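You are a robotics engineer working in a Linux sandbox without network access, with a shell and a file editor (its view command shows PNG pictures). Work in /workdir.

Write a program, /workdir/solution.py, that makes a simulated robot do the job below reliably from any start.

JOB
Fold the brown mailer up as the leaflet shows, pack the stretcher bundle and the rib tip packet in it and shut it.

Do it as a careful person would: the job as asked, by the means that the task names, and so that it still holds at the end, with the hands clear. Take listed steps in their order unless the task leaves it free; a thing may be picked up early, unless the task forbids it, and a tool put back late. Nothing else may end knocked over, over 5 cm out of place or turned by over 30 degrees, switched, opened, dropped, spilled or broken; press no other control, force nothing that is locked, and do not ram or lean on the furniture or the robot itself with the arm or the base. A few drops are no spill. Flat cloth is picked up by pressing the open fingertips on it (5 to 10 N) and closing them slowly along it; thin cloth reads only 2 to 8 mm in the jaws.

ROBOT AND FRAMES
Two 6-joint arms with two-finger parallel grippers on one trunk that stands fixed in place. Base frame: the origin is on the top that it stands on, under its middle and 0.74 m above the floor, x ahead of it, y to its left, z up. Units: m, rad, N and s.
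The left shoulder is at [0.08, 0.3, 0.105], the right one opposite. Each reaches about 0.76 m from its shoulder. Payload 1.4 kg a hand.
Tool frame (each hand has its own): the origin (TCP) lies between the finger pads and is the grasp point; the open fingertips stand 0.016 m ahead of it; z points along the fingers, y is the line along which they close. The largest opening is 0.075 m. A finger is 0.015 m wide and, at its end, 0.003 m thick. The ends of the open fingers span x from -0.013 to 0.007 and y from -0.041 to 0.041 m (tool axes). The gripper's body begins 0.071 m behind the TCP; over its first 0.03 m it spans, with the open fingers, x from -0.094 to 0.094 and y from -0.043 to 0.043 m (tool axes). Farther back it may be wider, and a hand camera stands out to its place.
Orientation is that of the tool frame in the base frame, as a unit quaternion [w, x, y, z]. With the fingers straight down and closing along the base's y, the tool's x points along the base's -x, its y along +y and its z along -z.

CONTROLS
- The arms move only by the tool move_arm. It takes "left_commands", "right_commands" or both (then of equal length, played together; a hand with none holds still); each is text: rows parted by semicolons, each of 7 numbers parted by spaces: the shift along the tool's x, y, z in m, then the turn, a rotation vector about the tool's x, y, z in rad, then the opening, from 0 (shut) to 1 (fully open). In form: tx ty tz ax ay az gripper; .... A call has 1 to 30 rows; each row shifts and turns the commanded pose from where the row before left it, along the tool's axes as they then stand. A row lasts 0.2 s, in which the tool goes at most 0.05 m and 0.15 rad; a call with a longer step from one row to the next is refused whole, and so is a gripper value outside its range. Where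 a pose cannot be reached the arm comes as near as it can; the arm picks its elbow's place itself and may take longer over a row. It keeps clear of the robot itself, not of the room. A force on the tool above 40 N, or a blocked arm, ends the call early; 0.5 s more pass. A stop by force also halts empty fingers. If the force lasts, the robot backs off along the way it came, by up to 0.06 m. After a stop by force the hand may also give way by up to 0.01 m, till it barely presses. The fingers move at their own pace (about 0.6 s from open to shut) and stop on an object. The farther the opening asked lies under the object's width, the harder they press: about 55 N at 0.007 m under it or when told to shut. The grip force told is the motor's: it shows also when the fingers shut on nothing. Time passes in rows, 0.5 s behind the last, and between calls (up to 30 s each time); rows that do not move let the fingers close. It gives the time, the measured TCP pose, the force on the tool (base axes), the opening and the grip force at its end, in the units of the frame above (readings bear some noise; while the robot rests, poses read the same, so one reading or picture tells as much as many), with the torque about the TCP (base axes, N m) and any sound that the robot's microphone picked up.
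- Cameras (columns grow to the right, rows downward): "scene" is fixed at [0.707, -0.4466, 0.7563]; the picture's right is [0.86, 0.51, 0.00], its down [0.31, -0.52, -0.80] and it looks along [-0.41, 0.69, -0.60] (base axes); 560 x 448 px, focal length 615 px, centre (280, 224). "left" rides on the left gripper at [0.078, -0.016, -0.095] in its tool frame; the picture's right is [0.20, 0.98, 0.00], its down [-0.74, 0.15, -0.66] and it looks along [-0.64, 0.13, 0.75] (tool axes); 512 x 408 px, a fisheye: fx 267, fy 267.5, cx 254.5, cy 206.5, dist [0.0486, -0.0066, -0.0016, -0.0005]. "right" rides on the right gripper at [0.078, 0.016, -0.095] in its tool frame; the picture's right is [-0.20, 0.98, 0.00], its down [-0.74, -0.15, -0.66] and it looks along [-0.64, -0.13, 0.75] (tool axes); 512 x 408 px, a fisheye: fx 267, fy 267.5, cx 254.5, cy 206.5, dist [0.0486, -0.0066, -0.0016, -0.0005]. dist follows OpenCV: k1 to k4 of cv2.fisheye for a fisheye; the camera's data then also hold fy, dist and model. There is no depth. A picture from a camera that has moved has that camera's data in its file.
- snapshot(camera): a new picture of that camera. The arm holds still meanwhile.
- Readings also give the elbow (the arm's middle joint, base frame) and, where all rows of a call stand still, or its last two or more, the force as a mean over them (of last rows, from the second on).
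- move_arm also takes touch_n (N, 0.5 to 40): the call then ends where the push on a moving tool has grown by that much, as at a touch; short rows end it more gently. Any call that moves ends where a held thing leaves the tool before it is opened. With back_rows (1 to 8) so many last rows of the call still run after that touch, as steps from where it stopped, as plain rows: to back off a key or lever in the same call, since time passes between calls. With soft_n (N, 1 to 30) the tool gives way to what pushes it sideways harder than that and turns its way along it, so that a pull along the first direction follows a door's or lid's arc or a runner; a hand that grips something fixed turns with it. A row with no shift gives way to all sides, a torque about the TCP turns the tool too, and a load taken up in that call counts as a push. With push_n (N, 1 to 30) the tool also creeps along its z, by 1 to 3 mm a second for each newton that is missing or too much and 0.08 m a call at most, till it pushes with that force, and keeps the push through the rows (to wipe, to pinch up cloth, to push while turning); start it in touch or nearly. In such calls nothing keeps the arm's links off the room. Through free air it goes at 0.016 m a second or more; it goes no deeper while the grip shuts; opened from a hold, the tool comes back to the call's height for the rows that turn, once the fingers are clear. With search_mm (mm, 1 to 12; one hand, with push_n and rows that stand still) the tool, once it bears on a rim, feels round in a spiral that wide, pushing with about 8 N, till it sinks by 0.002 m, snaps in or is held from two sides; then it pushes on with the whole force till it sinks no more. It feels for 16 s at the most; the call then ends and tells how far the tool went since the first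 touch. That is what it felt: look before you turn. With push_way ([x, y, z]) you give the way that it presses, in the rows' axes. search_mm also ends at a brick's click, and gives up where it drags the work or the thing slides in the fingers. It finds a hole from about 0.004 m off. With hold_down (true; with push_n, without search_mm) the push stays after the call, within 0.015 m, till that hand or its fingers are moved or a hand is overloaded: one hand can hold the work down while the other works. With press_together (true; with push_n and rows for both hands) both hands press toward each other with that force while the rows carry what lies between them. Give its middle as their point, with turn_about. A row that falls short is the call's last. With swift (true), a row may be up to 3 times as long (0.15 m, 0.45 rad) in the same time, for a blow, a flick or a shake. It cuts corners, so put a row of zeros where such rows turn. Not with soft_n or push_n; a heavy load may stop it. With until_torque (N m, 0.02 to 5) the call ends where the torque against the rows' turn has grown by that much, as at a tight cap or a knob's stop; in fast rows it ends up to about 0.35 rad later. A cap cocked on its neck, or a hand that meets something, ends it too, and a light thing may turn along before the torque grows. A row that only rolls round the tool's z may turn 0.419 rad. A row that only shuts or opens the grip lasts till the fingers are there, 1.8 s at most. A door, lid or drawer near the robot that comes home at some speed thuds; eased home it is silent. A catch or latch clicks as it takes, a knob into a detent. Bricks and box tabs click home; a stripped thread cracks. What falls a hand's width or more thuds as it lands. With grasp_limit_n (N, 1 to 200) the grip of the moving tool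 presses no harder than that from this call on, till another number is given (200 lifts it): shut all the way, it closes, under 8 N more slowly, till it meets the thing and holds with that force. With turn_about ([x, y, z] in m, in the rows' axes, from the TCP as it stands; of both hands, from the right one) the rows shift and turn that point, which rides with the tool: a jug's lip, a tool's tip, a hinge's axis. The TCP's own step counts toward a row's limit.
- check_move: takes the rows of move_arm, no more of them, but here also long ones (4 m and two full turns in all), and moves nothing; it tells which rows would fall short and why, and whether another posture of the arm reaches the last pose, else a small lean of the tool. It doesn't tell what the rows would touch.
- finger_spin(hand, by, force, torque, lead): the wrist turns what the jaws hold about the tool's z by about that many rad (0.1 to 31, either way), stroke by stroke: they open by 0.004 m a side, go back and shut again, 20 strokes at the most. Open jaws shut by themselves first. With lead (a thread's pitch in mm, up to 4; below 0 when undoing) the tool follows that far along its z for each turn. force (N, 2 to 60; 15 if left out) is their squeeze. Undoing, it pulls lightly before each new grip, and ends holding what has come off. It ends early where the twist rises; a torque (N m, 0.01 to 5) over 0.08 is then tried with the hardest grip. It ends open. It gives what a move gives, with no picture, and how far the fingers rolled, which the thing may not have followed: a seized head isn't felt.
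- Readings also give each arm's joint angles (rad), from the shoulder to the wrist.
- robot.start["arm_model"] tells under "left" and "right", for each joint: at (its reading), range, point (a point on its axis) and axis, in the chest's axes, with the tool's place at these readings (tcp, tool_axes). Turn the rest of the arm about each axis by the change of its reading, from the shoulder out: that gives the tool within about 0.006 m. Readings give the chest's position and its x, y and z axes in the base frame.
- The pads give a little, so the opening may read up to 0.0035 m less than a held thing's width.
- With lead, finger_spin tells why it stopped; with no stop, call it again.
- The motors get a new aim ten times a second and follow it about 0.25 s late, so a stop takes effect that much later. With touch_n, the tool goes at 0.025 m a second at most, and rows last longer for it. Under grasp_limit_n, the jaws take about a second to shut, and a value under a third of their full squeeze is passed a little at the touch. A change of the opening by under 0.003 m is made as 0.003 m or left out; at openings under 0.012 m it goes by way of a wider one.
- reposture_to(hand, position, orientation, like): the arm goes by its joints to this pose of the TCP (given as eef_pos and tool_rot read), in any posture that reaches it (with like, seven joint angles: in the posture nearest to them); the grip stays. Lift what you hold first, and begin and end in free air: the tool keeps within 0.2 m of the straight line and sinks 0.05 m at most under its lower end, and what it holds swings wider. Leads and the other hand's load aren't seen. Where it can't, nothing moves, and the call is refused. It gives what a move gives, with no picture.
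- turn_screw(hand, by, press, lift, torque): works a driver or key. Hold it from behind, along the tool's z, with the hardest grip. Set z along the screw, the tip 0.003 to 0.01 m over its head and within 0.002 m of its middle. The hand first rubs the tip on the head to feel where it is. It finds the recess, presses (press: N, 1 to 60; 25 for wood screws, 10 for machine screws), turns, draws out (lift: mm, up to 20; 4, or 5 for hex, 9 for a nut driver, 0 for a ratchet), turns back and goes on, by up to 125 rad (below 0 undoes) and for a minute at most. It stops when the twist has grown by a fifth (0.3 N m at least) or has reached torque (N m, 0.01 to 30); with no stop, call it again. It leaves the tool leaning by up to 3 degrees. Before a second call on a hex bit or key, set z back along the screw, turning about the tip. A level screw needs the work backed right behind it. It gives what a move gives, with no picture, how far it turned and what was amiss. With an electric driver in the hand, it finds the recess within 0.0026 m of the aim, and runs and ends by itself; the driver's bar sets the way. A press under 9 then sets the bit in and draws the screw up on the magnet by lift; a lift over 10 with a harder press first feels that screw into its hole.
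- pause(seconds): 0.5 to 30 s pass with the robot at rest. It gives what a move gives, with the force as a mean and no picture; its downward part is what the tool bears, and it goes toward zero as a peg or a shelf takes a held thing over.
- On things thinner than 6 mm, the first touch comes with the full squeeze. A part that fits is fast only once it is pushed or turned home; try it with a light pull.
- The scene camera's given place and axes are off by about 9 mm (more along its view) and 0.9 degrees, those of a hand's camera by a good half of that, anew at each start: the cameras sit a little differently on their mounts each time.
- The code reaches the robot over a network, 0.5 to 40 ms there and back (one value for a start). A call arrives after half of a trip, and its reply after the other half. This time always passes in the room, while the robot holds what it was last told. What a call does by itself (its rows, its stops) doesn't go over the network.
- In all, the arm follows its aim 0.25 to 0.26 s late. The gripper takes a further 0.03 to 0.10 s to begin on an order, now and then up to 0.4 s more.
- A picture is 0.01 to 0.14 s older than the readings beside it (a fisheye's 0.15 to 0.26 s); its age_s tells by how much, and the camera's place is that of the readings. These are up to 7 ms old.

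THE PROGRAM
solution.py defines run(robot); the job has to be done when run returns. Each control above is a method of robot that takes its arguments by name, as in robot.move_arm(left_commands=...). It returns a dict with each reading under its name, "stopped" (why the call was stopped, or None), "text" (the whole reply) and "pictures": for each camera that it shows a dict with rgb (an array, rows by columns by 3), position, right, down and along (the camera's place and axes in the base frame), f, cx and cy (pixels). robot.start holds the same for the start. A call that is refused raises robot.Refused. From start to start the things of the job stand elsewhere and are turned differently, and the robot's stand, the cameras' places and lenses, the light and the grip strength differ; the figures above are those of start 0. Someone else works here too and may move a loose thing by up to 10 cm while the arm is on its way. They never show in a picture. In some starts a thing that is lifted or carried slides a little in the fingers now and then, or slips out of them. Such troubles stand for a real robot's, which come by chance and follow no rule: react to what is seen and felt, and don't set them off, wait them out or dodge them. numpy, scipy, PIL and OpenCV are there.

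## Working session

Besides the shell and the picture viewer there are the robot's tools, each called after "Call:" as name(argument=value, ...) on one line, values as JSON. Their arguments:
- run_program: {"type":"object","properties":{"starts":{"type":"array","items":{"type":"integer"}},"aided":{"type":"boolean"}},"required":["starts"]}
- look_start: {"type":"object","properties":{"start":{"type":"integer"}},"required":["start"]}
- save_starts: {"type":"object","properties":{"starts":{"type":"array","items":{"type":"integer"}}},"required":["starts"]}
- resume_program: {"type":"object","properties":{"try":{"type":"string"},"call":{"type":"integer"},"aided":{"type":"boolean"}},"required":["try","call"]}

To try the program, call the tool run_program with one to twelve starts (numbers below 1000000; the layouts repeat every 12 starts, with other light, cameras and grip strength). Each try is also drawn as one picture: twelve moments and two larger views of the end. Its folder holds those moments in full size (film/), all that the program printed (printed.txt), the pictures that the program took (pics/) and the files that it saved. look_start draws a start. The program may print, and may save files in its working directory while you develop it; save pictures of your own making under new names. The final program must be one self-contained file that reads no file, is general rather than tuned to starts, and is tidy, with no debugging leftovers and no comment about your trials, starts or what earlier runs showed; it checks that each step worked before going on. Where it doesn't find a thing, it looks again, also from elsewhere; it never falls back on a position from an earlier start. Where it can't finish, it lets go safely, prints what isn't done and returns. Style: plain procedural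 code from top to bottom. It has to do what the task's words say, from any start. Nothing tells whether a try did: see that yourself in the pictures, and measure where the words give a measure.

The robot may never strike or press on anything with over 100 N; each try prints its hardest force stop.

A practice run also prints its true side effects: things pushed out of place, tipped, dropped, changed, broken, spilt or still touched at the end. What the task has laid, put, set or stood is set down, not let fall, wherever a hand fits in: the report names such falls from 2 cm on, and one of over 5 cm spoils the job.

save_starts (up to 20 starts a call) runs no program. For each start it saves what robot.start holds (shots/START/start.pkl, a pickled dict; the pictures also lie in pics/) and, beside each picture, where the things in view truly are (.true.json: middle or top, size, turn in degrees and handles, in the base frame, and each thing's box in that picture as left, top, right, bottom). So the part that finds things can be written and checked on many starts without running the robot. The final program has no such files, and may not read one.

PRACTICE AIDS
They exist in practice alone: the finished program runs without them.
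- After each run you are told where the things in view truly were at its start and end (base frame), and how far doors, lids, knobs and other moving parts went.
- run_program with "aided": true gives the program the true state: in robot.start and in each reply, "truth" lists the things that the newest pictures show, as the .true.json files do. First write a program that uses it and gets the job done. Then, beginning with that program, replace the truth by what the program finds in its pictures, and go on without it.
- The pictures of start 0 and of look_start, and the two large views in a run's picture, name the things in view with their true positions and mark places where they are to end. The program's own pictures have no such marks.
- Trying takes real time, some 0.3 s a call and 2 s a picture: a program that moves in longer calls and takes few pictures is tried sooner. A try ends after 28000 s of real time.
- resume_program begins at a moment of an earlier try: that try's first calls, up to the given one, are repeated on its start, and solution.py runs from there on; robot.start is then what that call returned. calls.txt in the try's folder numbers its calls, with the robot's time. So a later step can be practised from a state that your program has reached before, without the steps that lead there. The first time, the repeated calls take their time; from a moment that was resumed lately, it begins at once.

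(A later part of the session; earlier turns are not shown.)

```bash
cd /workdir && cat src/70_goods.py src/85_steps.py src/90_run.py dev/dbg.py dev/x0.py dev/x1.py dev/N.py dev/release.py dev/mk
```

```text
# ---------------------------------------------------------------- the goods

# Each good's size and that of its coloured mark (m), its x in the mailer (mm), and the hand's lean as it lays it there.
Good = namedtuple('Good', 'size mark place lean')
GOODS = {'rib tip packet': Good(V(0.07, 0.045, 0.019), V(0.07, 0.018), -19, 13),
         'stretcher bundle': Good(V(0.144, 0.022, 0.018), V(0.058, 0.022), 23, -5)}
BOARD = 0.009


def patches(strength, levels):
    """The outlines of what stands out in a map, for several ideas of how much it has to."""
    for level in levels:
        shown = cv2.morphologyEx(np.uint8(strength > level), cv2.MORPH_CLOSE, np.ones((5, 5)))
        yield from cv2.findContours(shown, cv2.RETR_EXTERNAL, cv2.CHAIN_APPROX_SIMPLE)[0]


def spot_good(name, view, floor=BOARD):
    """A good's pose, from its mark: the packet's red stripe or the bundle's yellow band. None if it does not show."""
    size, mark = GOODS[name][:2]
    top, cell, packet = floor + size[2], 0.0015, 'packet' in name
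    rgb, points = from_above(view, top, cell)
    r, g, b = np.moveaxis(rgb, -1, 0) / (rgb.sum(-1) + 30)
    strength = (r - g) * (r - g > 2 * (g - b)) if packet else (g - b - 0.03) * (r - g > -0.02)
    best = (1, None)
    for contour in patches(strength * (points[..., 0] < G.edge + 0.02) * (points[..., 0] > -0.08), (0.11, 0.135, 0.16, 0.19, 0.23)):
        m = cv2.moments(cv2.convexHull(contour))
        if m['m00'] * cell ** 2 < mark.prod() / 3:
            continue
        spread, axes = np.linalg.eigh(np.array([[m['mu02'], m['mu11']], [m['mu11'], m['mu20']]]) / m['m00'])
        middle = points[0, 0] + cell * V(m['m01'], m['m10'], 0) / m['m00']
        B = Rz(np.arctan2(axes[1, 1], axes[0, 1]))
        flank = 0 if packet else size[2] * (view.p - middle) @ B[:, 1] / (view.p - middle)[2]
        misfit = np.linalg.norm(cell * (np.sqrt(12 * spread[::-1]) + 1) - mark - V(0, abs(flank))) / 0.018

        # Beside the stripe lies a white label, and on both sides of the band the black rods.
        beside = np.array([(x, s * 0.02, 0) if packet else (s * 0.05, x / 8, 0) for s in (1, -1) for x in (-0.025, 0.025)])
        near, own = (sample(view.rgb, project(view, middle + spots[None] @ B.T))[0] for spots in (beside, 0.4 * beside * X))
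        tint = (np.ptp(near, axis=1) / (near.max(1) + 20)).reshape(2, 2).mean(1)
        light = near.sum(1).reshape(2, 2).mean(1) / (own.sum(1).mean() + 1)
        if misfit < best[0] and (tint.min() < 0.3 and light[tint.argmin()] > 0.95 if packet else light.min() < 0.55 and light.max() < 0.9):
            aside = np.sign(tint[1] - tint[0]) * (size[1] - mark[1]) if packet else -flank
            best = misfit, (middle + aside / 2 * B[:, 1] - size[2] / 2 * Z, B)
    return best[1]


def lookouts():
    """Hands and aims from which the whole table in front of the robot can be searched."""
    return [(h, Aim(*for_hand(h, V(x, y, 0.15), downward(heading, 5)), 1.0))
            for x, y, heading in ((0.26, -0.5, -45), (0.12, -0.53, -90), (0.27, -0.15, 140)) for h in SIDE]


def search_good(name):
    """Find a good with the scene camera, or else with the hands' cameras."""
    G.goods[name] = spot_good(name, look('scene'))
    for h, aim in lookouts():
        if G.goods[name] is None and clearance(h, ik(h, aim.p, aim.R), 1.0, things_in_the_way()) > 0.01:
            swing(h, aim)
            G.goods[name] = spot_good(name, look(h)) or spot_good(name, look('scene'))
            swing(h, parked(h))
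    if G.goods[name] is None:
        raise Failed('the %s is nowhere to be seen' % name)


def find_goods():
    """Find the goods, and by them their board."""
    for name in GOODS:
        search_good(name)
    a, b = (pose[0] * [1, 1, 0] for pose in G.goods.values())
    along = unit(b - a)
    G.board = np.array([(*(p + side * np.cross(Z, along) + BOARD / 2 * Z), BOARD / 2)
                        for p in np.linspace(a - 0.035 * along, b + 0.086 * along, 22) for side in np.linspace(-0.05, 0.05, 9)])


def gripping(pose, pitch, along, grip=None):
    """The aim that holds a good across its width, the fingertips just above its underside."""
    c, B = pose
    R = B @ Ry(rad(180 - pitch))
    return Aim(c + B @ V(along, 0, -0.007) - R @ TIP, R, grip)


def packed_pose(name, way):
    """The pose in which a good meets the mailer's floor, its length pointing to the left (1) or right (-1)."""
    (size, _, x, lean), (c, B) = GOODS[name], G.box
    point = V(x / 1000, -way * (0.072 - size[0] / 2) / 2, CARD + size[2] / 2 + size[1] / 2 * abs(sind(lean)))
    return c + B @ point, B @ Ry(rad(lean)) @ Rz(rad(90 * way))


def best_grip(name):
    """The hand, its hold on a good and the way round to lay it that leave the arm most room."""
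    (c, B), found = G.goods[name], []
    holds = [(0, 0), (10, 0), (20, 0)] if 'packet' in name else [(0, -0.03), (5, -0.015), (12, 0), (20, 0), (20, 0.015), (25, 0.03)]
    for h, turn, hold, way in itertools.product(SIDE, (0, np.pi), holds, (1, -1)):
        aims = gripping((c, B @ Rz(turn)), *hold), gripping(packed_pose(name, way), *hold)
        spare = min(room(h, shifted(aim, height * Z)) for aim in aims for height in (0, 0.085))
        found.append((min(spare, 0.05) - abs(hold[1]) / 3 - abs(hold[0] - 12) / 3000, h, (c, B @ Rz(turn)), hold, way))
    return max(found, key=lambda f: f[0])[1:]


def hover_over(name):
    """Bring a hand over a good and look, until it is seen right below."""
    h = None
    for _ in range(6):
        before, (h, pose, hold, way) = h, best_grip(name)
        if before not in (None, h):
            swing(before, parked(before))
        swing(h, shifted(gripping(pose, *hold, 1.0), 0.07 * Z))
        G.goods[name] = seen = spot_good(name, look(h))
        if seen is None:
            swing(h, parked(h))
            search_good(name)
        elif np.linalg.norm(seen[0] - pose[0]) < 0.012 and abs(seen[1][:, 0] @ pose[1][:, 0]) > cosd(10):
            return h, (seen[0], seen[1] @ Rz(np.pi * (seen[1][:, 0] @ pose[1][:, 0] < 0))), hold, way
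    raise Failed('no hand could get over the %s' % name)


def is_held(h, name):
    return abs(width(h) - GOODS[name].size[1] + 0.001) < 0.006


def pick_up(h, name, pose, hold):
    """Feel for what the good lies on, grip it just above that and lift it."""
    aim = gripping(pose, *hold, min(1.0, GOODS[name].size[1] / 0.075 + 0.4))
    go(h, shifted(aim, 0.025 * Z), step=0.02)
    aim = shifted(aim, (G.aim[h].p - tool(h)[0]) * [1, 1, 0])
    go(h, shifted(aim, -0.009 * Z), step=0.008)
    st('down', h)
    rise = tool(h)[0][2] - aim.p[2]
    if rise < 0.008:
        go(h, shifted(aim, (rise + 0.002) * Z))
        set_grip(h, 0, grasp_limit_n=30)
    if rise >= 0.008 or not is_held(h, name):
        set_grip(h, aim.grip)
    G.carried = h, name, G.aim[h]
    go(h, shifted(G.aim[h], 0.085 * Z), step=0.02)
    return is_held(h, name)


def lay_in(h, name, hold, way):
    """Carry a good over the mailer, lower it to the floor and let go."""
    aim = gripping(packed_pose(name, way), *hold)
    swing(h, backed(aim, 0.09), GOODS[name].size[0] / 2 + abs(hold[1]))
    if not is_held(h, name):
        return
    sight(h)
    aim = gripping(packed_pose(name, way), *hold)
    go(h, backed(aim, 0.06), step=0.015)
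    aim = shifted(aim, (G.aim[h].p - tool(h)[0]) * [1, 1, 0])
    go(h, shifted(aim, -0.003 * Z), step=0.01)
    st('laid', h)
    set_grip(h, (width(h) + 0.008) / 0.075)
    go(h, backed(aim, 0.09), step=0.015)


def is_packed(name):
    (c, B), (p, R), size = G.box, G.goods[name], GOODS[name].size
    reach = np.abs(B.T @ (p - c)) + np.abs(B.T @ R) @ size / 2
    print('reach', reach.round(3), (B.T @ (p - c)).round(3))  # dbg
    return reach[0] < 0.056 and reach[1] < 0.092


def pack(name):
    set_down_at(OTHER[G.first], find_place(lid_place(G.first, -15), [(OTHER[G.first], holding(OTHER[G.first]))]))
    for _ in range(5):
        h, pose, hold, way = hover_over(name)
        dbg_good(name, h, hold, way, pose)  # dbg
        if pick_up(h, name, pose, hold):
            lay_in(h, name, hold, way)
        G.carried = None
        set_grip(h, G.grip[h] or 0.5, grasp_limit_n=200)
        G.goods[name] = spot_good(name, look(h), CARD)
        swing(h, parked(h))
        if G.goods[name] is None:
            search_good(name)
        observe()
        if is_packed(name):
            del G.goods[name]
            return
    raise Failed('the %s could not be laid in the mailer' % name)


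# ---------------------------------------------------------------- the job

def let_go():
    """Put back what is carried, release the mailer and park both hands."""
    for h in sorted(SIDE, key=lambda h: h == G.holder):
        try:
            G.aim[h] = Aim(*tool(h))
            if G.carried and G.carried[0] == h and is_held(*G.carried[:2]):
                swing(h, shifted(G.carried[2], 0.085 * Z), 0.09)
                go(h, G.carried[2], step=0.015)
                set_grip(h, (width(h) + 0.02) / 0.075)
            if np.linalg.norm(G.aim[h].p - parked(h).p) > 0.03:
                leave(h)
            anchor(h, parked(h))
        except (Failed, G.robot.Refused) as trouble:
            print('The %s hand could not draw back: %s' % (h, trouble))
    G.holder = G.carried = None


def find_mailer(*names):
    """Find the mailer and some of its folds with the scene camera, or else with the hands' cameras."""
    found = observe(*names)
    for (x, heading), h in itertools.product(((0.3, 100), (0.38, 120)), SIDE):
        if not found:
            swing(h, shifted(Aim(*for_hand(h, V(x, -0.3, 0.14), downward(heading, 25)), 1.0), G.box[0] * Y))
            found = locate(h, names, False)
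            swing(h, parked(h))
    if not found:
        raise Failed('the mailer is nowhere to be seen')


def steps():
    """The steps in the leaflet's order: what each is for, its function and argument, and the folds that it moves."""
    h, g = G.first, OTHER[G.first]
    found = [('the front wall', fold_front, (), ['front']), ('the back wall', fold_back, (), ['back'])]
    for k in (h, g):
        found += [('the %s ears' % k, fold_ears, [k], ['back', k + ' front ear', k + ' back ear']),
                  ('the %s flap' % k, lift_flap, [k], [k + ' outer']),
                  ('the %s side wall' % k, lock_side, [k], ['back', k + ' outer'])]
    found += [('the ' + name, pack, [name], []) for name in GOODS]
    found += [('the tuck flap', fold_tuck, [h], ['tuck'])]
    found += [('the %s wing' % k, fold_wing, [k], [k + ' wing']) for k in (g, h)]
    return found + [('the lid', shut_lid, [h], ['lid', 'tuck'])]


def attempt(what, step, arguments, names):
    for left in range(3, -1, -1):
        try:
            return step(*arguments)
        except (Failed, G.robot.Refused) as trouble:
            print('Trouble with %s: %s.' % (what, trouble))
            st('FAILED', *SIDE)
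            if not left:
                raise
        let_go()
        find_mailer(*names)


def run(robot):
    undone = ['the mailer']
    try:
        wake(robot)
        calibrate()
        find_goods()
        undone = [step[0] for step in steps()]
        for step in steps():
            attempt(*step)
            undone.pop(0)
        print('The mailer is folded, packed and shut.')
    except (Failed, robot.Refused) as trouble:
        print('Stopped, since %s. Not done: %s.' % (trouble, ', '.join(undone)))
        let_go()
# ---- practice wrapper (never in the final program)
import pickle, traceback
D=SimpleNamespace(shown={},n=0,truth={},log=[],shots=[])
SHORT={'front':'fw','back':'bw','lid':'l','tuck':'lt','front ear':'fe','back ear':'be','outer':'ow','top':'wt','inner':'iw','wing':'lw'}
LONG={'front':'front wall','back':'back wall','lid':'lid','tuck':'tuck flap','front ear':'front ear','back ear':'back ear','outer':'outer wall','top':'wall top','inner':'inner wall','wing':'lid wing'}
def tname(k):
    s,_,r=k.partition(' ')
    return 'brown mailer '+(OTHER[s]+' '+LONG[r] if s in SIDE else LONG.get(k,''))
def sname(k):
    s,_,r=k.partition(' '); return s[0].upper()+SHORT[r] if s in SIDE else SHORT[k]
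def note(r):
    for t in r.get('truth') or []: D.truth[t['name']]=dict(t,n=D.n)
def strip(r): return {k:v for k,v in r.items() if k not in('pictures',)}
class Spy:
    def __init__(s,r): s.r=r; s.start=r.start; s.Refused=r.Refused; note(r.start)
    def __getattr__(s,name):
        def f(**k):
            D.n+=1; r=getattr(s.r,name)(**k); note(r)
            if name=='snapshot':
                c=k['camera']; D.shots.append(dict(n=D.n,name=c,camera=r['pictures'][c],truth=dict(D.truth),state=state(),tag=getattr(D,'tag',''),obs=getattr(D,'obs',None)))
            else:
                D.log.append(dict(n=D.n,name=name,r=strip(r),command=dict(getattr(G,'command',{})),truth=dict(D.truth)))
                for kk,v in r.items():
                    if v and ('reach' in kk or kk=='stopped' or 'sound' in kk or 'heard' in kk): print('  !',D.n,kk,str(v)[:160])
            return r
        return f
def state(): return pickle.loads(pickle.dumps({k:(strip(v) if k=='reply' else {h:tuple(a) for h,a in v.items()} if k=='aim' else None if k=='carried' else v) for k,v in G.__dict__.items() if k!='robot'}))
def true_box():
    m=D.truth['brown mailer']; R=Rz(rad(m['yaw']-90)); A=[];B=[]
    for k in ('front','back','lid','tuck','left outer','right outer','left top','right top','left inner','right inner'):
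        t=D.truth.get(tname(k))
        if t and t.get('n')==m.get('n'): A.append(t['axis']); B.append(PANELS[k].axis)
    if m['tilt']>0 and len(A)>1 and np.linalg.matrix_rank(np.array(B))>1: R=Rotation.align_vectors(A,B)[0].as_matrix()
    p=V(*m['centre'])-R@V(0,0,0.0015)+getattr(G,'dbg_shift',0)
    if m['centre'][2]<0.0025: p[2]=0
    return p,R
def true_folds(): return {k:D.truth[tname(k)]['now'] for k in PANELS if k!='bottom' and tname(k) in D.truth}
def use_truth(): G.box=true_box(); G.folds=true_folds()
def st(tag='',*hands):
    s='%d %s'%(D.n,tag)
    if D.truth:
        c,B=true_box(); s+=' box %d,%d,%d th %.0f'%(*(1000*c).round(),heading_of(B))+(' pitch %.0f roll %.0f'%(-deg(B[2,0]),deg(B[2,1])) if B[2,2]<0.9998 else '')+' |'
        s+=' '.join('%s=%.0f%s'%(sname(k),a,'?'*(D.truth[tname(k)].get('n',0)<D.n)) for k,a in true_folds().items() if abs(a)>1.5 and (tag.startswith('==') or tag=='FAILED' or abs(a-D.shown.get(k,0))>1.5))
        D.shown.update({k:a for k,a in true_folds().items() if abs(a-D.shown.get(k,0))>1.5})
    for h in hands:
        p,R=tool(h); c,B=G.box or (ZERO,np.eye(3)); a=G.aim[h]
        s+=' | %s tip %s err %s %.0fdeg w%.1f'%(h[0],(B.T@(p+R@TIP-c)*1000).round().astype(int),(B.T@(p-a.p)*1000).round().astype(int),deg(np.linalg.norm(turn_of(R@a.R.T))),1000*width(h))
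    print(s)
def chk():
    c,B=true_box(); print('   est err mm',((G.box[0]-c)*1000).round(1),'deg',deg(turn_of(G.box[1]@B.T)).round(1))
def dbg_good(name,h,hold,way,pose):
    print(name,h,hold,way,(1000*(pose[0]-D.truth[name]['centre']-G.dbg_shift)).round(1) if name in D.truth else '')
def info():
    G.dbg_shift=0
    if D.truth: chk(); G.dbg_shift=(G.box[0]-true_box()[0])*[1,1,0]
    print('edge',round(G.edge,3),G.first,G.parking,[deg(G.offset[h]).round(1).tolist() for h in SIDE])
def save(tag):
    pickle.dump(dict(state(),n=D.n,truth=D.truth),open('s%d.pkl'%D.n,'wb')); st('== '+tag+' done t=%.0f'%G.reply['time_s'])
def practice(robot,first=0,last=99,resume=None,extra=[],limit=1500):
    global print
    import builtins
    out=open('log.txt','w'); troubles=[]
    def print(*a):
        builtins.print(*a,file=out,flush=True)
        if str(a[0]).startswith('Trouble'):
            troubles.append('%d %s'%(D.n,a[0][13:]))
            if G.reply['time_s']>limit or len(troubles)>getattr(D,'patience',4): raise RuntimeError('enough')
    robot=Spy(robot); D.live=True; end='all done'
    try:
        if resume:
            if '*' in resume:
                import glob
                resume=[f[14:-4] for f in sorted(glob.glob('/workdir/runs/%s.pkl'%resume)) for r in [pickle.load(open(f,'rb'))['reply']] if abs(r['time_s']-robot.start['time_s'])<0.3 and np.allclose(r['left_eef_pos']+r['right_eef_pos'],list(robot.start['left_eef_pos'])+list(robot.start['right_eef_pos']),atol=2e-3)][-1]; print('resume',resume)
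            s=pickle.load(open('/workdir/runs/%s.pkl'%resume,'rb')); D.n=s.pop('n'); D.truth={**s.pop('truth'),**D.truth}; G.__dict__.update(s); G.robot=robot
            G.aim={h:Aim(*a) for h,a in G.aim.items()}; G.parking=s.get('parking',dict(left=50,right=50))
        else:
            D.tag='start'; wake(robot); calibrate(); info(); find_goods(); save('start')
        for k,step in list(enumerate(steps()))[first:last]:
            D.tag=step[0]; attempt(*step); save('%d %s'%(k,step[0]))
        for step in extra: D.tag=step.__name__; step(); save(D.tag)
    except Exception as e: print(traceback.format_exc()[-500:]); st('FAILED','left','right'); end='FAILED in %s: %r'%(D.tag,e)
    finally: builtins.print(end,D.n,troubles); pickle.dump(dict(log=D.log,shots=D.shots),open('log.pkl','wb'))

_locate=locate
def locate(camera,names,tilted):
    """vision, compared with the truth"""
    D.obs=(camera,names,tilted); before=G.box
    f=_locate(camera,names,tilted); D.obs=None
    if not getattr(D,'live',False): return f
    s='   %d %s'%(D.n,camera[0].upper())+(' %d/%d m%.2f'%(f.support,f.traced,f.missing) if f else ' NOT FOUND '+' '.join('%d/%d m%.2f'%(f.support,f.traced,f.missing) for f in D.tries))
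    if f: s+=' moved %.0f'%(1000*np.linalg.norm(G.box[0]-before[0]))
    if f and D.truth:
        c,B=true_box(); F=true_folds()
        s+=' err %s %.1f '%(((G.box[0]-c)*1000).round().astype(int),deg(turn_of(G.box[1]@B.T))[2])+' '.join('%s%+.0f'%(sname(n),G.folds[n]-v) for n,v in F.items() if abs(G.folds[n]-v)>(3 if n in names else 9))
    if f and camera in SIDE: s+=' dq %s'%deg(f.offset).round(1)
    print(s); return f
def linger():
    G.reply=G.robot.pause(seconds=30); look('scene')
def run(robot): practice(robot,extra=[linger])
D.patience=2
def linger():
    G.reply=G.robot.pause(seconds=30); look('scene')
def run(robot): practice(robot,first=8,resume='076_start*/s*',extra=[linger])
D.patience=2
import glob,json,pickle
for _f in sorted(glob.glob('/workdir/src/[1-8]*.py'))+['/workdir/dev/dbg.py']: exec(compile(open(_f).read(),_f,'exec'))
def load(run): return pickle.load(open('/workdir/runs/%s/log.pkl'%run,'rb'))
G.goods={}
def restore(s):
    G.__dict__.update(s['state']); G.aim={h:Aim(*a) for h,a in G.aim.items()}; D.truth=s['truth']; n=s['name']
    if n=='scene': return view_of(s['camera'],G.scene)
    (p,R),(sh,t)=tool(n),G.mount[n]; return view_of(s['camera'],(p+R@sh,R@t))
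def overlay(view,box,folds,scale=1,col=(255,0,255),im=None):
    if im is None: im=cv2.resize(view.camera['rgb'],None,fx=scale,fy=scale,interpolation=cv2.INTER_CUBIC)
    for k,(p,R) in panel_poses(box,folds).items():
        o=PANELS[k].outline; pts=np.vstack([np.linspace(a,b,12) for a,b in zip(o,np.roll(o,-1,0))])
        uv=(project(view,np.column_stack([pts,np.full(len(pts),CARD/2)])@R.T+p)+0.5)*scale-0.5
        for a,b in zip(uv[:-1],uv[1:]):
            if max(np.abs(a).max(),np.abs(b).max())<700*scale: cv2.line(im,tuple((a*16).astype(int)),tuple((b*16).astype(int)),col,1,cv2.LINE_AA,4)
    return im
def sheet(ims,cols,path='/workdir/pics/m.png',size=None):
    H,W=size or ims[0].shape[:2]; ims=[cv2.resize(i,(W,H),interpolation=cv2.INTER_AREA) for i in ims]
    ims=ims+[ims[0]*0+255]*(-len(ims)%cols); cv2.imwrite(path,np.vstack([np.hstack(ims[i:i+cols]) for i in range(0,len(ims),cols)])[...,::-1])
"""final build: src without the practice lines"""
import glob,re,subprocess
parts=[]
for f in sorted(glob.glob('/workdir/src/[1-9]*.py')):
    lines=[l for l in open(f).read().split('\n') if not re.match(r"\s*st\(",l) and not l.endswith('# dbg')]
    parts.append('\n'.join(lines).strip('\n'))
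s='\n\n\n'.join(parts)+'\n'
assert not re.search(r"\bD\.|dbg|\bst\(|\bsave\(",s)
open('/workdir/solution.py','w').write(s); compile(s,'s','exec'); print(len(s.split('\n')),'lines')
#!/bin/bash
# practice build: src + dbg + experiment file
cd /workdir; cat src/[1-8]*.py dev/dbg.py "$@" > solution.py; python3 -m py_compile solution.py
```

```bash
cd /workdir && for f in a3 a4 a7; do echo "--- $f"; cat dev/$f.py; done; cat dev/sub.py; cat dev/dry.py; ls runs | tail -16
```

```text
--- a3
from N import *
ims=[]
for r,n in (('081_start128',93),('081_start58',93),('081_start111',106)):
    L=load(r); s=[s for s in L['shots'] if s['n']==n][0]; v=restore(s); sh=G.dbg_shift
    for c in (ZERO,foot(OTHER[G.first])*[1,1,0]):
        c=c+sh; S=5; im=cv2.resize(v.camera['rgb'],None,fx=S,fy=S,interpolation=cv2.INTER_CUBIC)
        im=np.uint8(255*(im/255.)**0.6)
        a=np.linspace(0,2*np.pi,80)
        for rad_,z,col in ((0.05,0,(255,0,0)),(0.05,0.035,(255,255,0)),(0.05,0.07,(0,255,255)),(0.05,0.105,(255,0,255))):
            uv=(project(v,c+np.column_stack([rad_*np.cos(a),rad_*np.sin(a),z+0*a]))+0.5)*S-0.5
            cv2.polylines(im,[np.int32(uv)],True,col,1,cv2.LINE_AA)
        u,w=np.int32(project(v,c+V(0.02,0,0.05))*S); ims.append(cv2.getRectSubPix(im,(560,560),(float(u),float(w))))
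sheet([ims[i] for i in (0,2,4,1,3,5)],3)
--- a4
from N import *
np.set_printoptions(linewidth=200,suppress=True)
names=['lo%d'%i for i in range(1,7)]+['hi%d'%i for i in range(1,7)]+['pole','own','other']
for r in ('082_start128','082_start58','081_start131','081_start49'):
    L=load(r); s=[s for s in L['shots'] if s['tag']=='the back wall'][0]; restore(s); G.offset=dict(G.calibrated)
    h=G.first; raised,home=back_places(h); tip=rolled(h,raised,22,141)
    print(r,deg(G.offset[h]).round(1))
    for t in np.linspace(0,1,6):
        a=on_back_ear(h,55*t,None,2*t,spring(55*t),blend(tip,home,t)); q=orders(h,a); m=margins(h,q)
        print('  ',round(t,1),deg(q).round(),names[m.argmin()],round(1000*m.min()))
    if r[-3:]=='128' or r[-2:]=='58':
      for b in range(0,70,10):
        print('   bw',b,[ '%s %d'%(names[m.argmin()],1000*m.min()) for t in np.linspace(0,1,6) for m in [margins(h,orders(h,on_back_ear(h,b,None,0,spring(b),blend(tip,home,t))))]])
--- a7
from N import *
np.set_printoptions(linewidth=220,suppress=True)
import sys
for r,lo,hi in ((112,235,277),(126,250,294)):
    L=load('081_start%d'%r); h='right'; last=None
    for f in L['log']:
        if lo<=f['n']<=hi:
            c=f['command'][h]; p=np.array(f['r'][h+'_eef_pos']); w,x,y,z=f['r'][h+'_tool_rot']; R=Rotation.from_quat([x,y,z,w]).as_matrix()
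            if last is None or np.abs(last-c[0]).max()>1e-4 or f['r'].get('stopped'): print('   ',f['n'],f['name'][:4],'q',deg(ik(h,p,R)).round(),'lag',((c[0]-p)*1000).round(),deg(turn_of(c[1]@R.T)).round(1),'F',f['r'][h+'_contact_force'],[k for k in f['r'] if 'reach' in k],f['r'].get('stopped') or '')
            last=c[0]
    print()
def sub(path, old, new):
    path='/workdir/src/'+path; s=open(path).read(); assert s.count(old)==1,(path,old,s.count(old)); open(path,'w').write(s.replace(old,new))
def swap(path, start, end, new):
    path='/workdir/src/'+path; s=open(path).read(); a=s.index(start); b=s.index(end,a) if end else len(s); open(path,'w').write(s[:a]+new+s[b:])
"""dry run of the steps on each layout: reach, arm-arm gap, gap to the goods board"""
import sys
from N import *
import N
LAY={0:(.405,.257,.204,52,(.125,.55,-177),(.268,.552,94)),1:(.305,.209,-.174,92,(.059,.146,-179),(.202,.144,92)),2:(.355,.21,.158,59,(.123,.602,104),(.154,.462,15)),
3:(.355,.202,.228,82,(.144,.534,-124),(.228,.649,147)),4:(.355,.231,.214,75,(.092,.596,126),(.172,.478,37)),5:(.308,.166,.118,87,(.071,.634,77),(.034,.496,-12)),
6:(.358,.213,.127,96,(.155,.599,43),(.048,.504,-46)),7:(.358,.179,.129,113,(.109,.504,-178),(.252,.505,93)),8:(.405,.236,.198,77,(.196,.577,160),(.329,.523,71)),
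9:(.405,.242,.159,69,(.211,.468,-124),(.296,.584,147)),10:(.355,.238,-.134,110,(.125,.153,-172),(.267,.168,99)),11:(.355,.242,.194,78,(.154,.603,115),(.21,.471,26))}
REC=[]
def play(tracks,**o):
    for aims in zip(*tracks.values()):
        for h,a in zip(tracks,aims):
            G.aim[h]=a._replace(grip=None); G.grip[h]=G.grip[h] if a.grip is None else a.grip
        REC.append((D.tag,sys._getframe(1).f_code.co_name if sys._getframe(1).f_code.co_name not in('move',) else sys._getframe(3).f_code.co_name,tuple(tracks),dict(G.aim),dict(G.grip),G.box,dict(G.folds)))
    G.heard+='click'
    return True
def swing(h,aim,load=0): play({h:[aim]})
N.play=play; N.swing=swing; N.tool=lambda h:G.aim[h][:2]; N.width=lambda h:0.075*G.grip[h]; N.observe=lambda *a,**k:None; N.look=lambda n:None; N.sight=N.check_pinch=N.search_good=N.find_mailer=lambda *a,**k:None; N.follow=lambda h,aims,*a:N.go(h,*aims) or True; G.robot=SimpleNamespace(pause=lambda **k:{'left_gripper_force':0,'right_gripper_force':0}); N.drag_to_edge=lambda:setattr(G,'box',N.edge_place()); N.st=lambda *a:None; N.print=lambda *a,**k:PL.append('%s %d,%d,%d:%d'%(D.tag[4:],*a[1][:2],a[2],a[3])) if 'place' in a[0] and (a[3] or a[2]) else None; PL=[]
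def board(k):
    b,p=LAY[k][4:]; B=Rz(rad(b[2])); c=V(b[0],b[1],0)-0.045*B[:,0]-V(0.01,0,0); return c,B
def setup(k):
    e,x,y,yaw,b,p=LAY[k]; G.edge=e-0.008; G.box=(V(x-0.01,y,0),Rz(rad(yaw-90))); G.folds=dict.fromkeys(PANELS,0); G.holder=None; PL.clear(); G.first='right' if y>0 else 'left'; G.heard=''
    G.parking=dict(left=50,right=50); G.offset={h:np.zeros(6) for h in SIDE}; G.aim={h:parked(h) for h in SIDE}; G.grip={h:1.0 for h in SIDE}
    G.goods={'rib tip packet':(V(p[0]-.01,p[1],.019),Rz(rad(p[2]))),'stretcher bundle':(V(b[0]-.01,b[1],.018),Rz(rad(b[2])))}; find_goods()
    REC.clear()
def board_balls(k,goods):
    c,B=board(k); g=np.stack(np.meshgrid(np.linspace(-.13,.13,27),np.linspace(-.05,.05,11),0.004),-1).reshape(-1,3)
    out=[np.column_stack([c+g@B.T,np.full(len(g),.005)])]
    for n,(p,R) in goods.items():
        s=GOODS[n].size; g=np.stack(np.meshgrid(np.linspace(-s[0]/2+.005,s[0]/2-.005,14),np.linspace(-s[1]/2+.005,s[1]/2-.005,4),.004),-1).reshape(-1,3)
        out.append(np.column_stack([p+g@R.T,np.full(len(g),.005)]))
    return np.vstack(out)
def run_layout(k,steps=None,detail=False):
    setup(k); goods=dict(G.goods)
    tags=[]
    for n,step,args,_ in N.steps():
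        D.tag=n; tags.append(n)
        if step is N.pack:
            name=args[0]; g=OTHER[G.first]
            set_down_at(g, find_place(lid_place(G.first, -15), [(g, holding(g))]))
            h,pose,hold,way=best_grip(name)
            for a in (gripping(pose,*hold,.6),gripping(packed_pose(name,way),*hold)): play({h:[shifted(a,0.085*Z),a]})
            swing(h,parked(h)); del G.goods[name]; continue
        try: step(*args)
        except Failed as e: print('fail',n,e)
    out={}
    for tag,fn,hands,aims,grips,box,folds in REC:
        o=out.setdefault(tag,[(9,''),(9,''),(9,''),9]); G.box,G.folds=box,folds
        packed=tags.index(tag)>=8
        bb=board_balls(k,{} if packed else goods)
        for h in hands:
            o[0]=min(o[0],(room(h,aims[h]),h[0]+':'+fn))
            if tag[4:] not in GOODS:
                e=G.edge; G.edge=-9; o[2]=min(o[2],(clearance(h,ik(h,aims[h].p,aims[h].R),grips[h],bb),h[0]+':'+fn)); G.edge=e
        o[1]=min(o[1],(apart(aims['left'],aims['right']),fn))
        P=panel_poses(box,folds); pts=rim_in_room(P,slice(None))[0]
        if not detail or 1: o[3]=min(o[3],(cdist(pts[::3],bb[:,:3]).min()-0.0065))
    return out
if __name__=='__main__':
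    for k in map(int,sys.argv[2:]):
        lim=float(sys.argv[1]); s=''
        for tag,o in run_layout(k).items():
            t=' '.join('%s %.0f(%s)'%(n,1000*v[0],v[1]) for n,v in zip(('room','apart','hand-board'),o[:3]) if 1000*v[0]<lim*(1 if n=='room' else 0.6))+(' box-board %.0f'%(1000*o[3]) if 1000*o[3]<lim*.6 else '')
            if t: s+='\n   '+tag+': '+t
        print('layout',k,'edge',LAY[k][0],s,'\n   places:',PL)
076_start59
080_start59
081_start108
081_start111
081_start112
081_start113
081_start126
081_start128
081_start131
081_start49
081_start50
081_start55
081_start57
081_start58
082_start128
082_start58
```

```bash
cd /workdir; grep -n "" runs/081_start128/log.txt | sed -n 1,90p | cut -c1-230
```

```text
1:   est err mm [-7.4  2.3  0. ] deg [0.  0.  1.1]
2:edge 0.399 right {'left': 50, 'right': 50} [[-2.3, 0.7, 0.4, 2.4, -0.7, 1.8], [3.1, 0.1, -0.1, -2.4, 2.8, -3.4]]
3:47 == start done t=100 box 229,200,0 th -13 |
4:   place [0. 0. 0.] 0 0
5:drag 0.144 38.0
6:51 press box 229,200,0 th -13 | | l tip [-174 -114    6] err [ 3 -1  3] 1deg w0.0 | r tip [  84 -122    3] err [ 2 -2  0] 1deg w0.0
7:52 press box 258,188,0 th -18 | | l tip [-146 -102    6] err [-1  0  0] 1deg w0.0 | r tip [ 111 -137    3] err [1 3 0] 1deg w0.0
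8:53 press box 291,174,0 th -23 | | l tip [-112  -90    5] err [ 0 -1 -1] 1deg w0.0 | r tip [ 138 -154    3] err [1 3 0] 1deg w0.0
9:54 press box 321,160,0 th -28 | | l tip [-82 -78   5] err [ 1 -1  0] 0deg w0.0 | r tip [ 159 -168    3] err [1 2 0] 1deg w0.0
10:55 press box 339,151,0 th -32 | | l tip [-64 -70   4] err [ 1 -1  0] 1deg w0.0 | r tip [ 169 -178    2] err [-1 -1  0] 0deg w0.0
11:56 press box 340,150,0 th -32 | | l tip [-62 -70   4] err [ 2 -1  0] 1deg w0.0 | r tip [ 170 -179    2] err [ 0 -2  0] 0deg w0.0
12:   60 S 354/392 m0.01 moved 22 err [1 2 0] 1.3 
13:drag 0.022 19.1
14:65 press box 340,150,0 th -32 | | l tip [-176  113    3] err [2 0 0] 1deg w0.0 | r tip [   1 -200    3] err [1 0 0] 1deg w0.0
15:66 press box 347,147,0 th -38 | | l tip [-153  133    2] err [ 4  3 -1] 1deg w0.0 | r tip [ -17 -199    4] err [-4  1  0] 1deg w0.0
16:67 press box 352,145,0 th -41 | | l tip [-137  146    1] err [ 0  0 -1] 1deg w0.0 | r tip [ -27 -197    3] err [-1  0  0] 1deg w0.0
17:68 press box 355,143,0 th -45 | | l tip [-120  157    1] err [-2  0  0] 0deg w0.0 | r tip [ -37 -193    4] err [0 0 0] 0deg w0.0
18:69 press box 358,141,0 th -48 | | l tip [-106  165    1] err [1 1 0] 1deg w0.0 | r tip [ -44 -191    4] err [-1  0  0] 1deg w0.0
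19:70 press box 358,141,0 th -48 | | l tip [-106  165    1] err [1 2 0] 1deg w0.0 | r tip [ -44 -191    4] err [-1  0  0] 1deg w0.0
20:   75 S 330/396 m0.01 moved 4 err [1 3 0] 1.6 
21:drag 0.004 3.5
22:   77 R 102/124 m0.01 moved 2 err [0 3 0] 3.0  dq [-0.2  0.1  0.  -0.   0.4 -0.5]
23:78 before pinch box 358,141,0 th -48 | | r tip [86 66  8] err [ 1 -2  7] 1deg w34.0
24:   place [0. 0. 0.] 0 0
25:81 fold box 284,138,4 th -4 pitch -3 roll -0 |fw=143 bw=3 Lfe=-10 Rfe=-10 | r tip [-70  11  23] err [9 1 5] 2deg w2.3
26:82 held box 283,138,0 th -4 |fw=148 Lfe=-27 Rfe=-27 | r tip [34 62 16] err [ 7 -6 -2] 2deg w2.1
27:   87 S 371/431 m0.01 moved 6 err [2 1 0] 1.8 
28:87 == 0 the front wall done t=231 box 276,144,0 th -2 |fw=88 Lfe=-13 Rfe=-13?
29:   89 L 131/159 m0.01 moved 2 err [1 0 0] 1.2  dq [-0.1  0.1  0.  -0.1  0.4  0.3]
30:90 before pinch box 276,144,0 th -2 | | l tip [57 -5 36] err [2 0 5] 1deg w38.0
31:   place [0. 0. 0.] 0 0
32:   place [0. 0. 0.] 0 0
33:   place [0. 0. 0.] 0 0
34:   place [0. 0. 0.] 0 0
35:   place [0. 0. 0.] 0 0
36:92 raised box 310,148,53 th 9 pitch 1 roll -22 |Lbe=5 Low=12 Lwt=6 Liw=5 | l tip [88 27 86] err [ 0  2 -4] 2deg w2.3
37:   93 S 295/344 m0.00 moved 3 err [2 2 2] 2.2 
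38:   96 R 301/339 m0.01 moved 1 err [2 3 1] 2.0  dq [-0.  -0.1 -0.1 -0.1  0.2 -0.9]
39:97 before pinch box 314,151,52 th 8 pitch 0 roll -22 |fw=90 | r tip [ -93 -109   -4] err [-3  0 -5] 1deg w37.2
40:99 down box 299,129,0 th 5 |bw=50 l=-47 Rlw=51 | r tip [-102 -108  -64] err [3 1 5] 3deg w2.3 | l tip [ 38 -17 -28] err [8 1 3] 3deg w2.5
41:  ! 100 stopped stopped in row 2 (right hand): the arm was blocked; the commanded pose is now the measured one
42:Trouble with the back wall: a move ended early: stopped in row 2 (right hand): the arm was blocked; the commanded pose is now the measured one.
43:100 FAILED box 301,131,3 th 6 pitch 2 roll 0 |fw=93 bw=48 l=-48 Lfe=-12 Lwt=6? Liw=5? Rfe=-13 Rlw=51 | l tip [67 -1 35] err [0 0 0] 0deg w2.3 | r tip [ -68 -104   40] err [0 0 0] 0deg w2.1
44:   110 S 290/373 m0.03 moved 19 err [ 0  9 -4] 2.0 bw-22 l+22 Rlw-25
45:   112 L 87/117 m0.01 moved 4 err [ 1  5 -4] 1.0 bw-22 l+22 Rlw-25 dq [-0.2  0.3  0.3 -0.   1.3 -0.5]
46:113 before pinch box 304,129,4 th 5 pitch -4 roll -0 |fw=88 bw=21 l=-22? Rlw=25? | l tip [57 -5 36] err [ 2 -1  5] 1deg w37.4
47:   place [0. 0. 0.] 0 0
48:   place [0. 0. 0.] 0 0
49:   place [0. 0. 0.] 0 0
50:   place [0. 0. 0.] 0 0
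51:   place [0. 0. 0.] 0 0
52:115 raised box 310,144,57 th 10 pitch -2 roll -23 |fw=86 Low=11 Lwt=6 Liw=5 | l tip [64 30 86] err [ 1  2 -4] 2deg w2.1
53:   116 S 220/292 m0.07 moved 7 err [ 1  9 -1] 0.7 bw-21 l+22 Rlw-25
54:   119 R 157/223 m0.05 moved 2 err [0 9 1] 0.0 bw-21 l+22 Rlw-25 dq [-0.  -0.   0.  -0.3  0.1 -0.5]
55:120 before pinch box 324,157,53 th 10 pitch -4 roll -21 |fw=88 Rlw=42 | r tip [ -92 -111    2] err [-2 -2  1] 1deg w37.2
56:122 down box 303,137,3 th 7 pitch -0 roll 1 |fw=91 bw=42 l=-46 Row=2 Rlw=25 | r tip [-104 -109  -70] err [-1 -1  5] 2deg w2.5 | l tip [ 46  -7 -32] err [15 11  4] 3deg w2.1
57:128 fold box 307,135,0 th -2 |fw=88 bw=140 lt=-5 Rbe=-7 Rlw=29 | r tip [  -8 -104   35] err [14  4 15] 6deg w2.5
58:   134 S 271/300 m0.04 moved 16 err [2 2 0] 1.6 l+27 Rlw-19
59:134 == 1 the back wall done t=355 box 293,138,0 th 3 |fw=88 bw=68 l=-27 lt=-5 Lfe=-12 Rfe=-13? Rlw=19?
60:   place [0. 0. 0.] 0 0
61:   136 L 113/145 m0.03 moved 3 err [1 4 0] 1.4 l+27 Rlw-19 dq [ 0.  -0.1 -0.1 -0.2  0.4  0.4]
62:137 before pinch box 293,138,0 th 3 | | l tip [56 42 36] err [ 1 -1  4] 1deg w37.2
63:   140 S 167/208 m0.05 moved 11 err [4 0 0] 1.2 l+27 Rlw-19
64:   142 R 167/233 m0.17 moved 4 err [3 3 0] 1.6 l+27 Rlw-19 dq [-0.1 -0.   0.   0.   0.1 -0. ]
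65:143 at ear box 268,91,0 th 8 |fw=91 | r tip [  78 -132   32] err [-1  0  4] 1deg w0.0
66:144 ear box 273,89,0 th 10 |bw=67 Rfe=172 | r tip [ 54 -64  38] err [ 7  0 10] 3deg w0.0
67:   147 R 67/93 m0.05 moved 6 err [1 0 0] 1.4 l+27 Rlw-19 dq [ 0.1 -0.1 -0.1  0.2 -0.3  0.2]
68:148 at ear box 273,90,0 th 10 |Rfe=91 | r tip [ -86 -138   25] err [-5 -7  2] 1deg w0.0
69:149 ear box 271,90,0 th 8 |bw=41 Rbe=171 | r tip [-71 -72  23] err [-18  -5   0] 5deg w0.0
70:   152 S 227/259 m0.04 moved 3 err [3 2 0] 2.0 l+26 Rlw-19
71:152 == 2 the right ears done t=398 box 271,90,0 th 8 |fw=91 bw=50 l=-26 lt=-5? Lfe=-12 Rfe=91 Rbe=88 Rlw=19?
72:   place [0. 0. 0.] 0 0
73:   154 S 223/259 m0.04 moved 12 err [4 2 0] 1.3 l+26 Rlw-19
74:   156 R 172/210 m0.01 moved 3 err [2 4 0] 1.9 l+26 Rlw-19 dq [-0.1 -0.2 -0.2 -0.3  0.2 -0.4]
75:157 rolled box 271,93,36 th 7 pitch -0 roll -13 |fw=89 Low=3 Lwt=7 Liw=4 | l tip [60 52 61] err [ 3 -2  2] 1deg w2.3
76:159 level box 267,95,0 th 7 |Row=12 Rwt=7 Riw=6 | r tip [   6 -199   15] err [ 0 -2 -3] 0deg w0.0 | l tip [56 45 35] err [-1  5  3] 1deg w2.5
77:160 curl box 267,95,0 th 7 |bw=52 Rbe=96 Row=90 Rwt=54 Riw=15 | r tip [  5 -89  67] err [-1 -5  4] 1deg w49.8
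78:   163 S 265/308 m0.04 moved 5 err [3 3 0] 1.5 l+26 Row-3 Rlw-19
79:163 == 3 the right flap done t=423 box 267,95,0 th 7 |fw=88 bw=52 l=-26 lt=-5? Lfe=-12 Rfe=91 Rbe=88 Row=48 Rwt=26 Riw=7? Rlw=19?
80:   place [0. 0. 0.] 0 0
81:   165 S 263/334 m0.05 moved 4 err [5 2 0] 1.5 l+26 Rlw-19
82:   170 S 352/411 m0.04 moved 1 err [5 2 0] 1.5 l+26 Rlw-19
83:   172 L 84/101 m0.01 moved 2 err [4 1 0] 1.8 bw+3 l+26 Rlw-19 dq [-0.  -0.  -0.   0.   0.1  0.2]
84:173 before pinch box 278,32,0 th -28 |bw=55 | l tip [-70 118  31] err [2 2 1] 1deg w37.4
85:175 square box 278,29,2 th -30 pitch -0 roll -1 |bw=86 | l tip [-54 118  34] err [ 1  2 -1] 2deg w2.1
86:   176 S 314/376 m0.02 moved 2 err [ 5  3 -2] 1.3 l+26 Rlw-20
87:   178 R 200/248 m0.02 moved 2 err [ 6  4 -2] 2.2 l+26 Rlw-20 dq [-0.1 -0.   0.  -0.3  0.1 -0.2]
88:179 over box 279,29,2 th -30 |Rbe=90 Row=90 Rwt=35 Riw=9 | r tip [  4 -99  80] err [2 1 3] 1deg w61.7
89:180 astride box 278,29,0 th -31 |Rwt=99 Riw=44 | r tip [  3 -87  34] err [ 0 -2  6] 1deg w33.0
90:181 follow [0. 0. 0.] box 278,29,0 th -30 | | r tip [  3 -87  33] err [ 0 -2  5] 0deg w33.4
```

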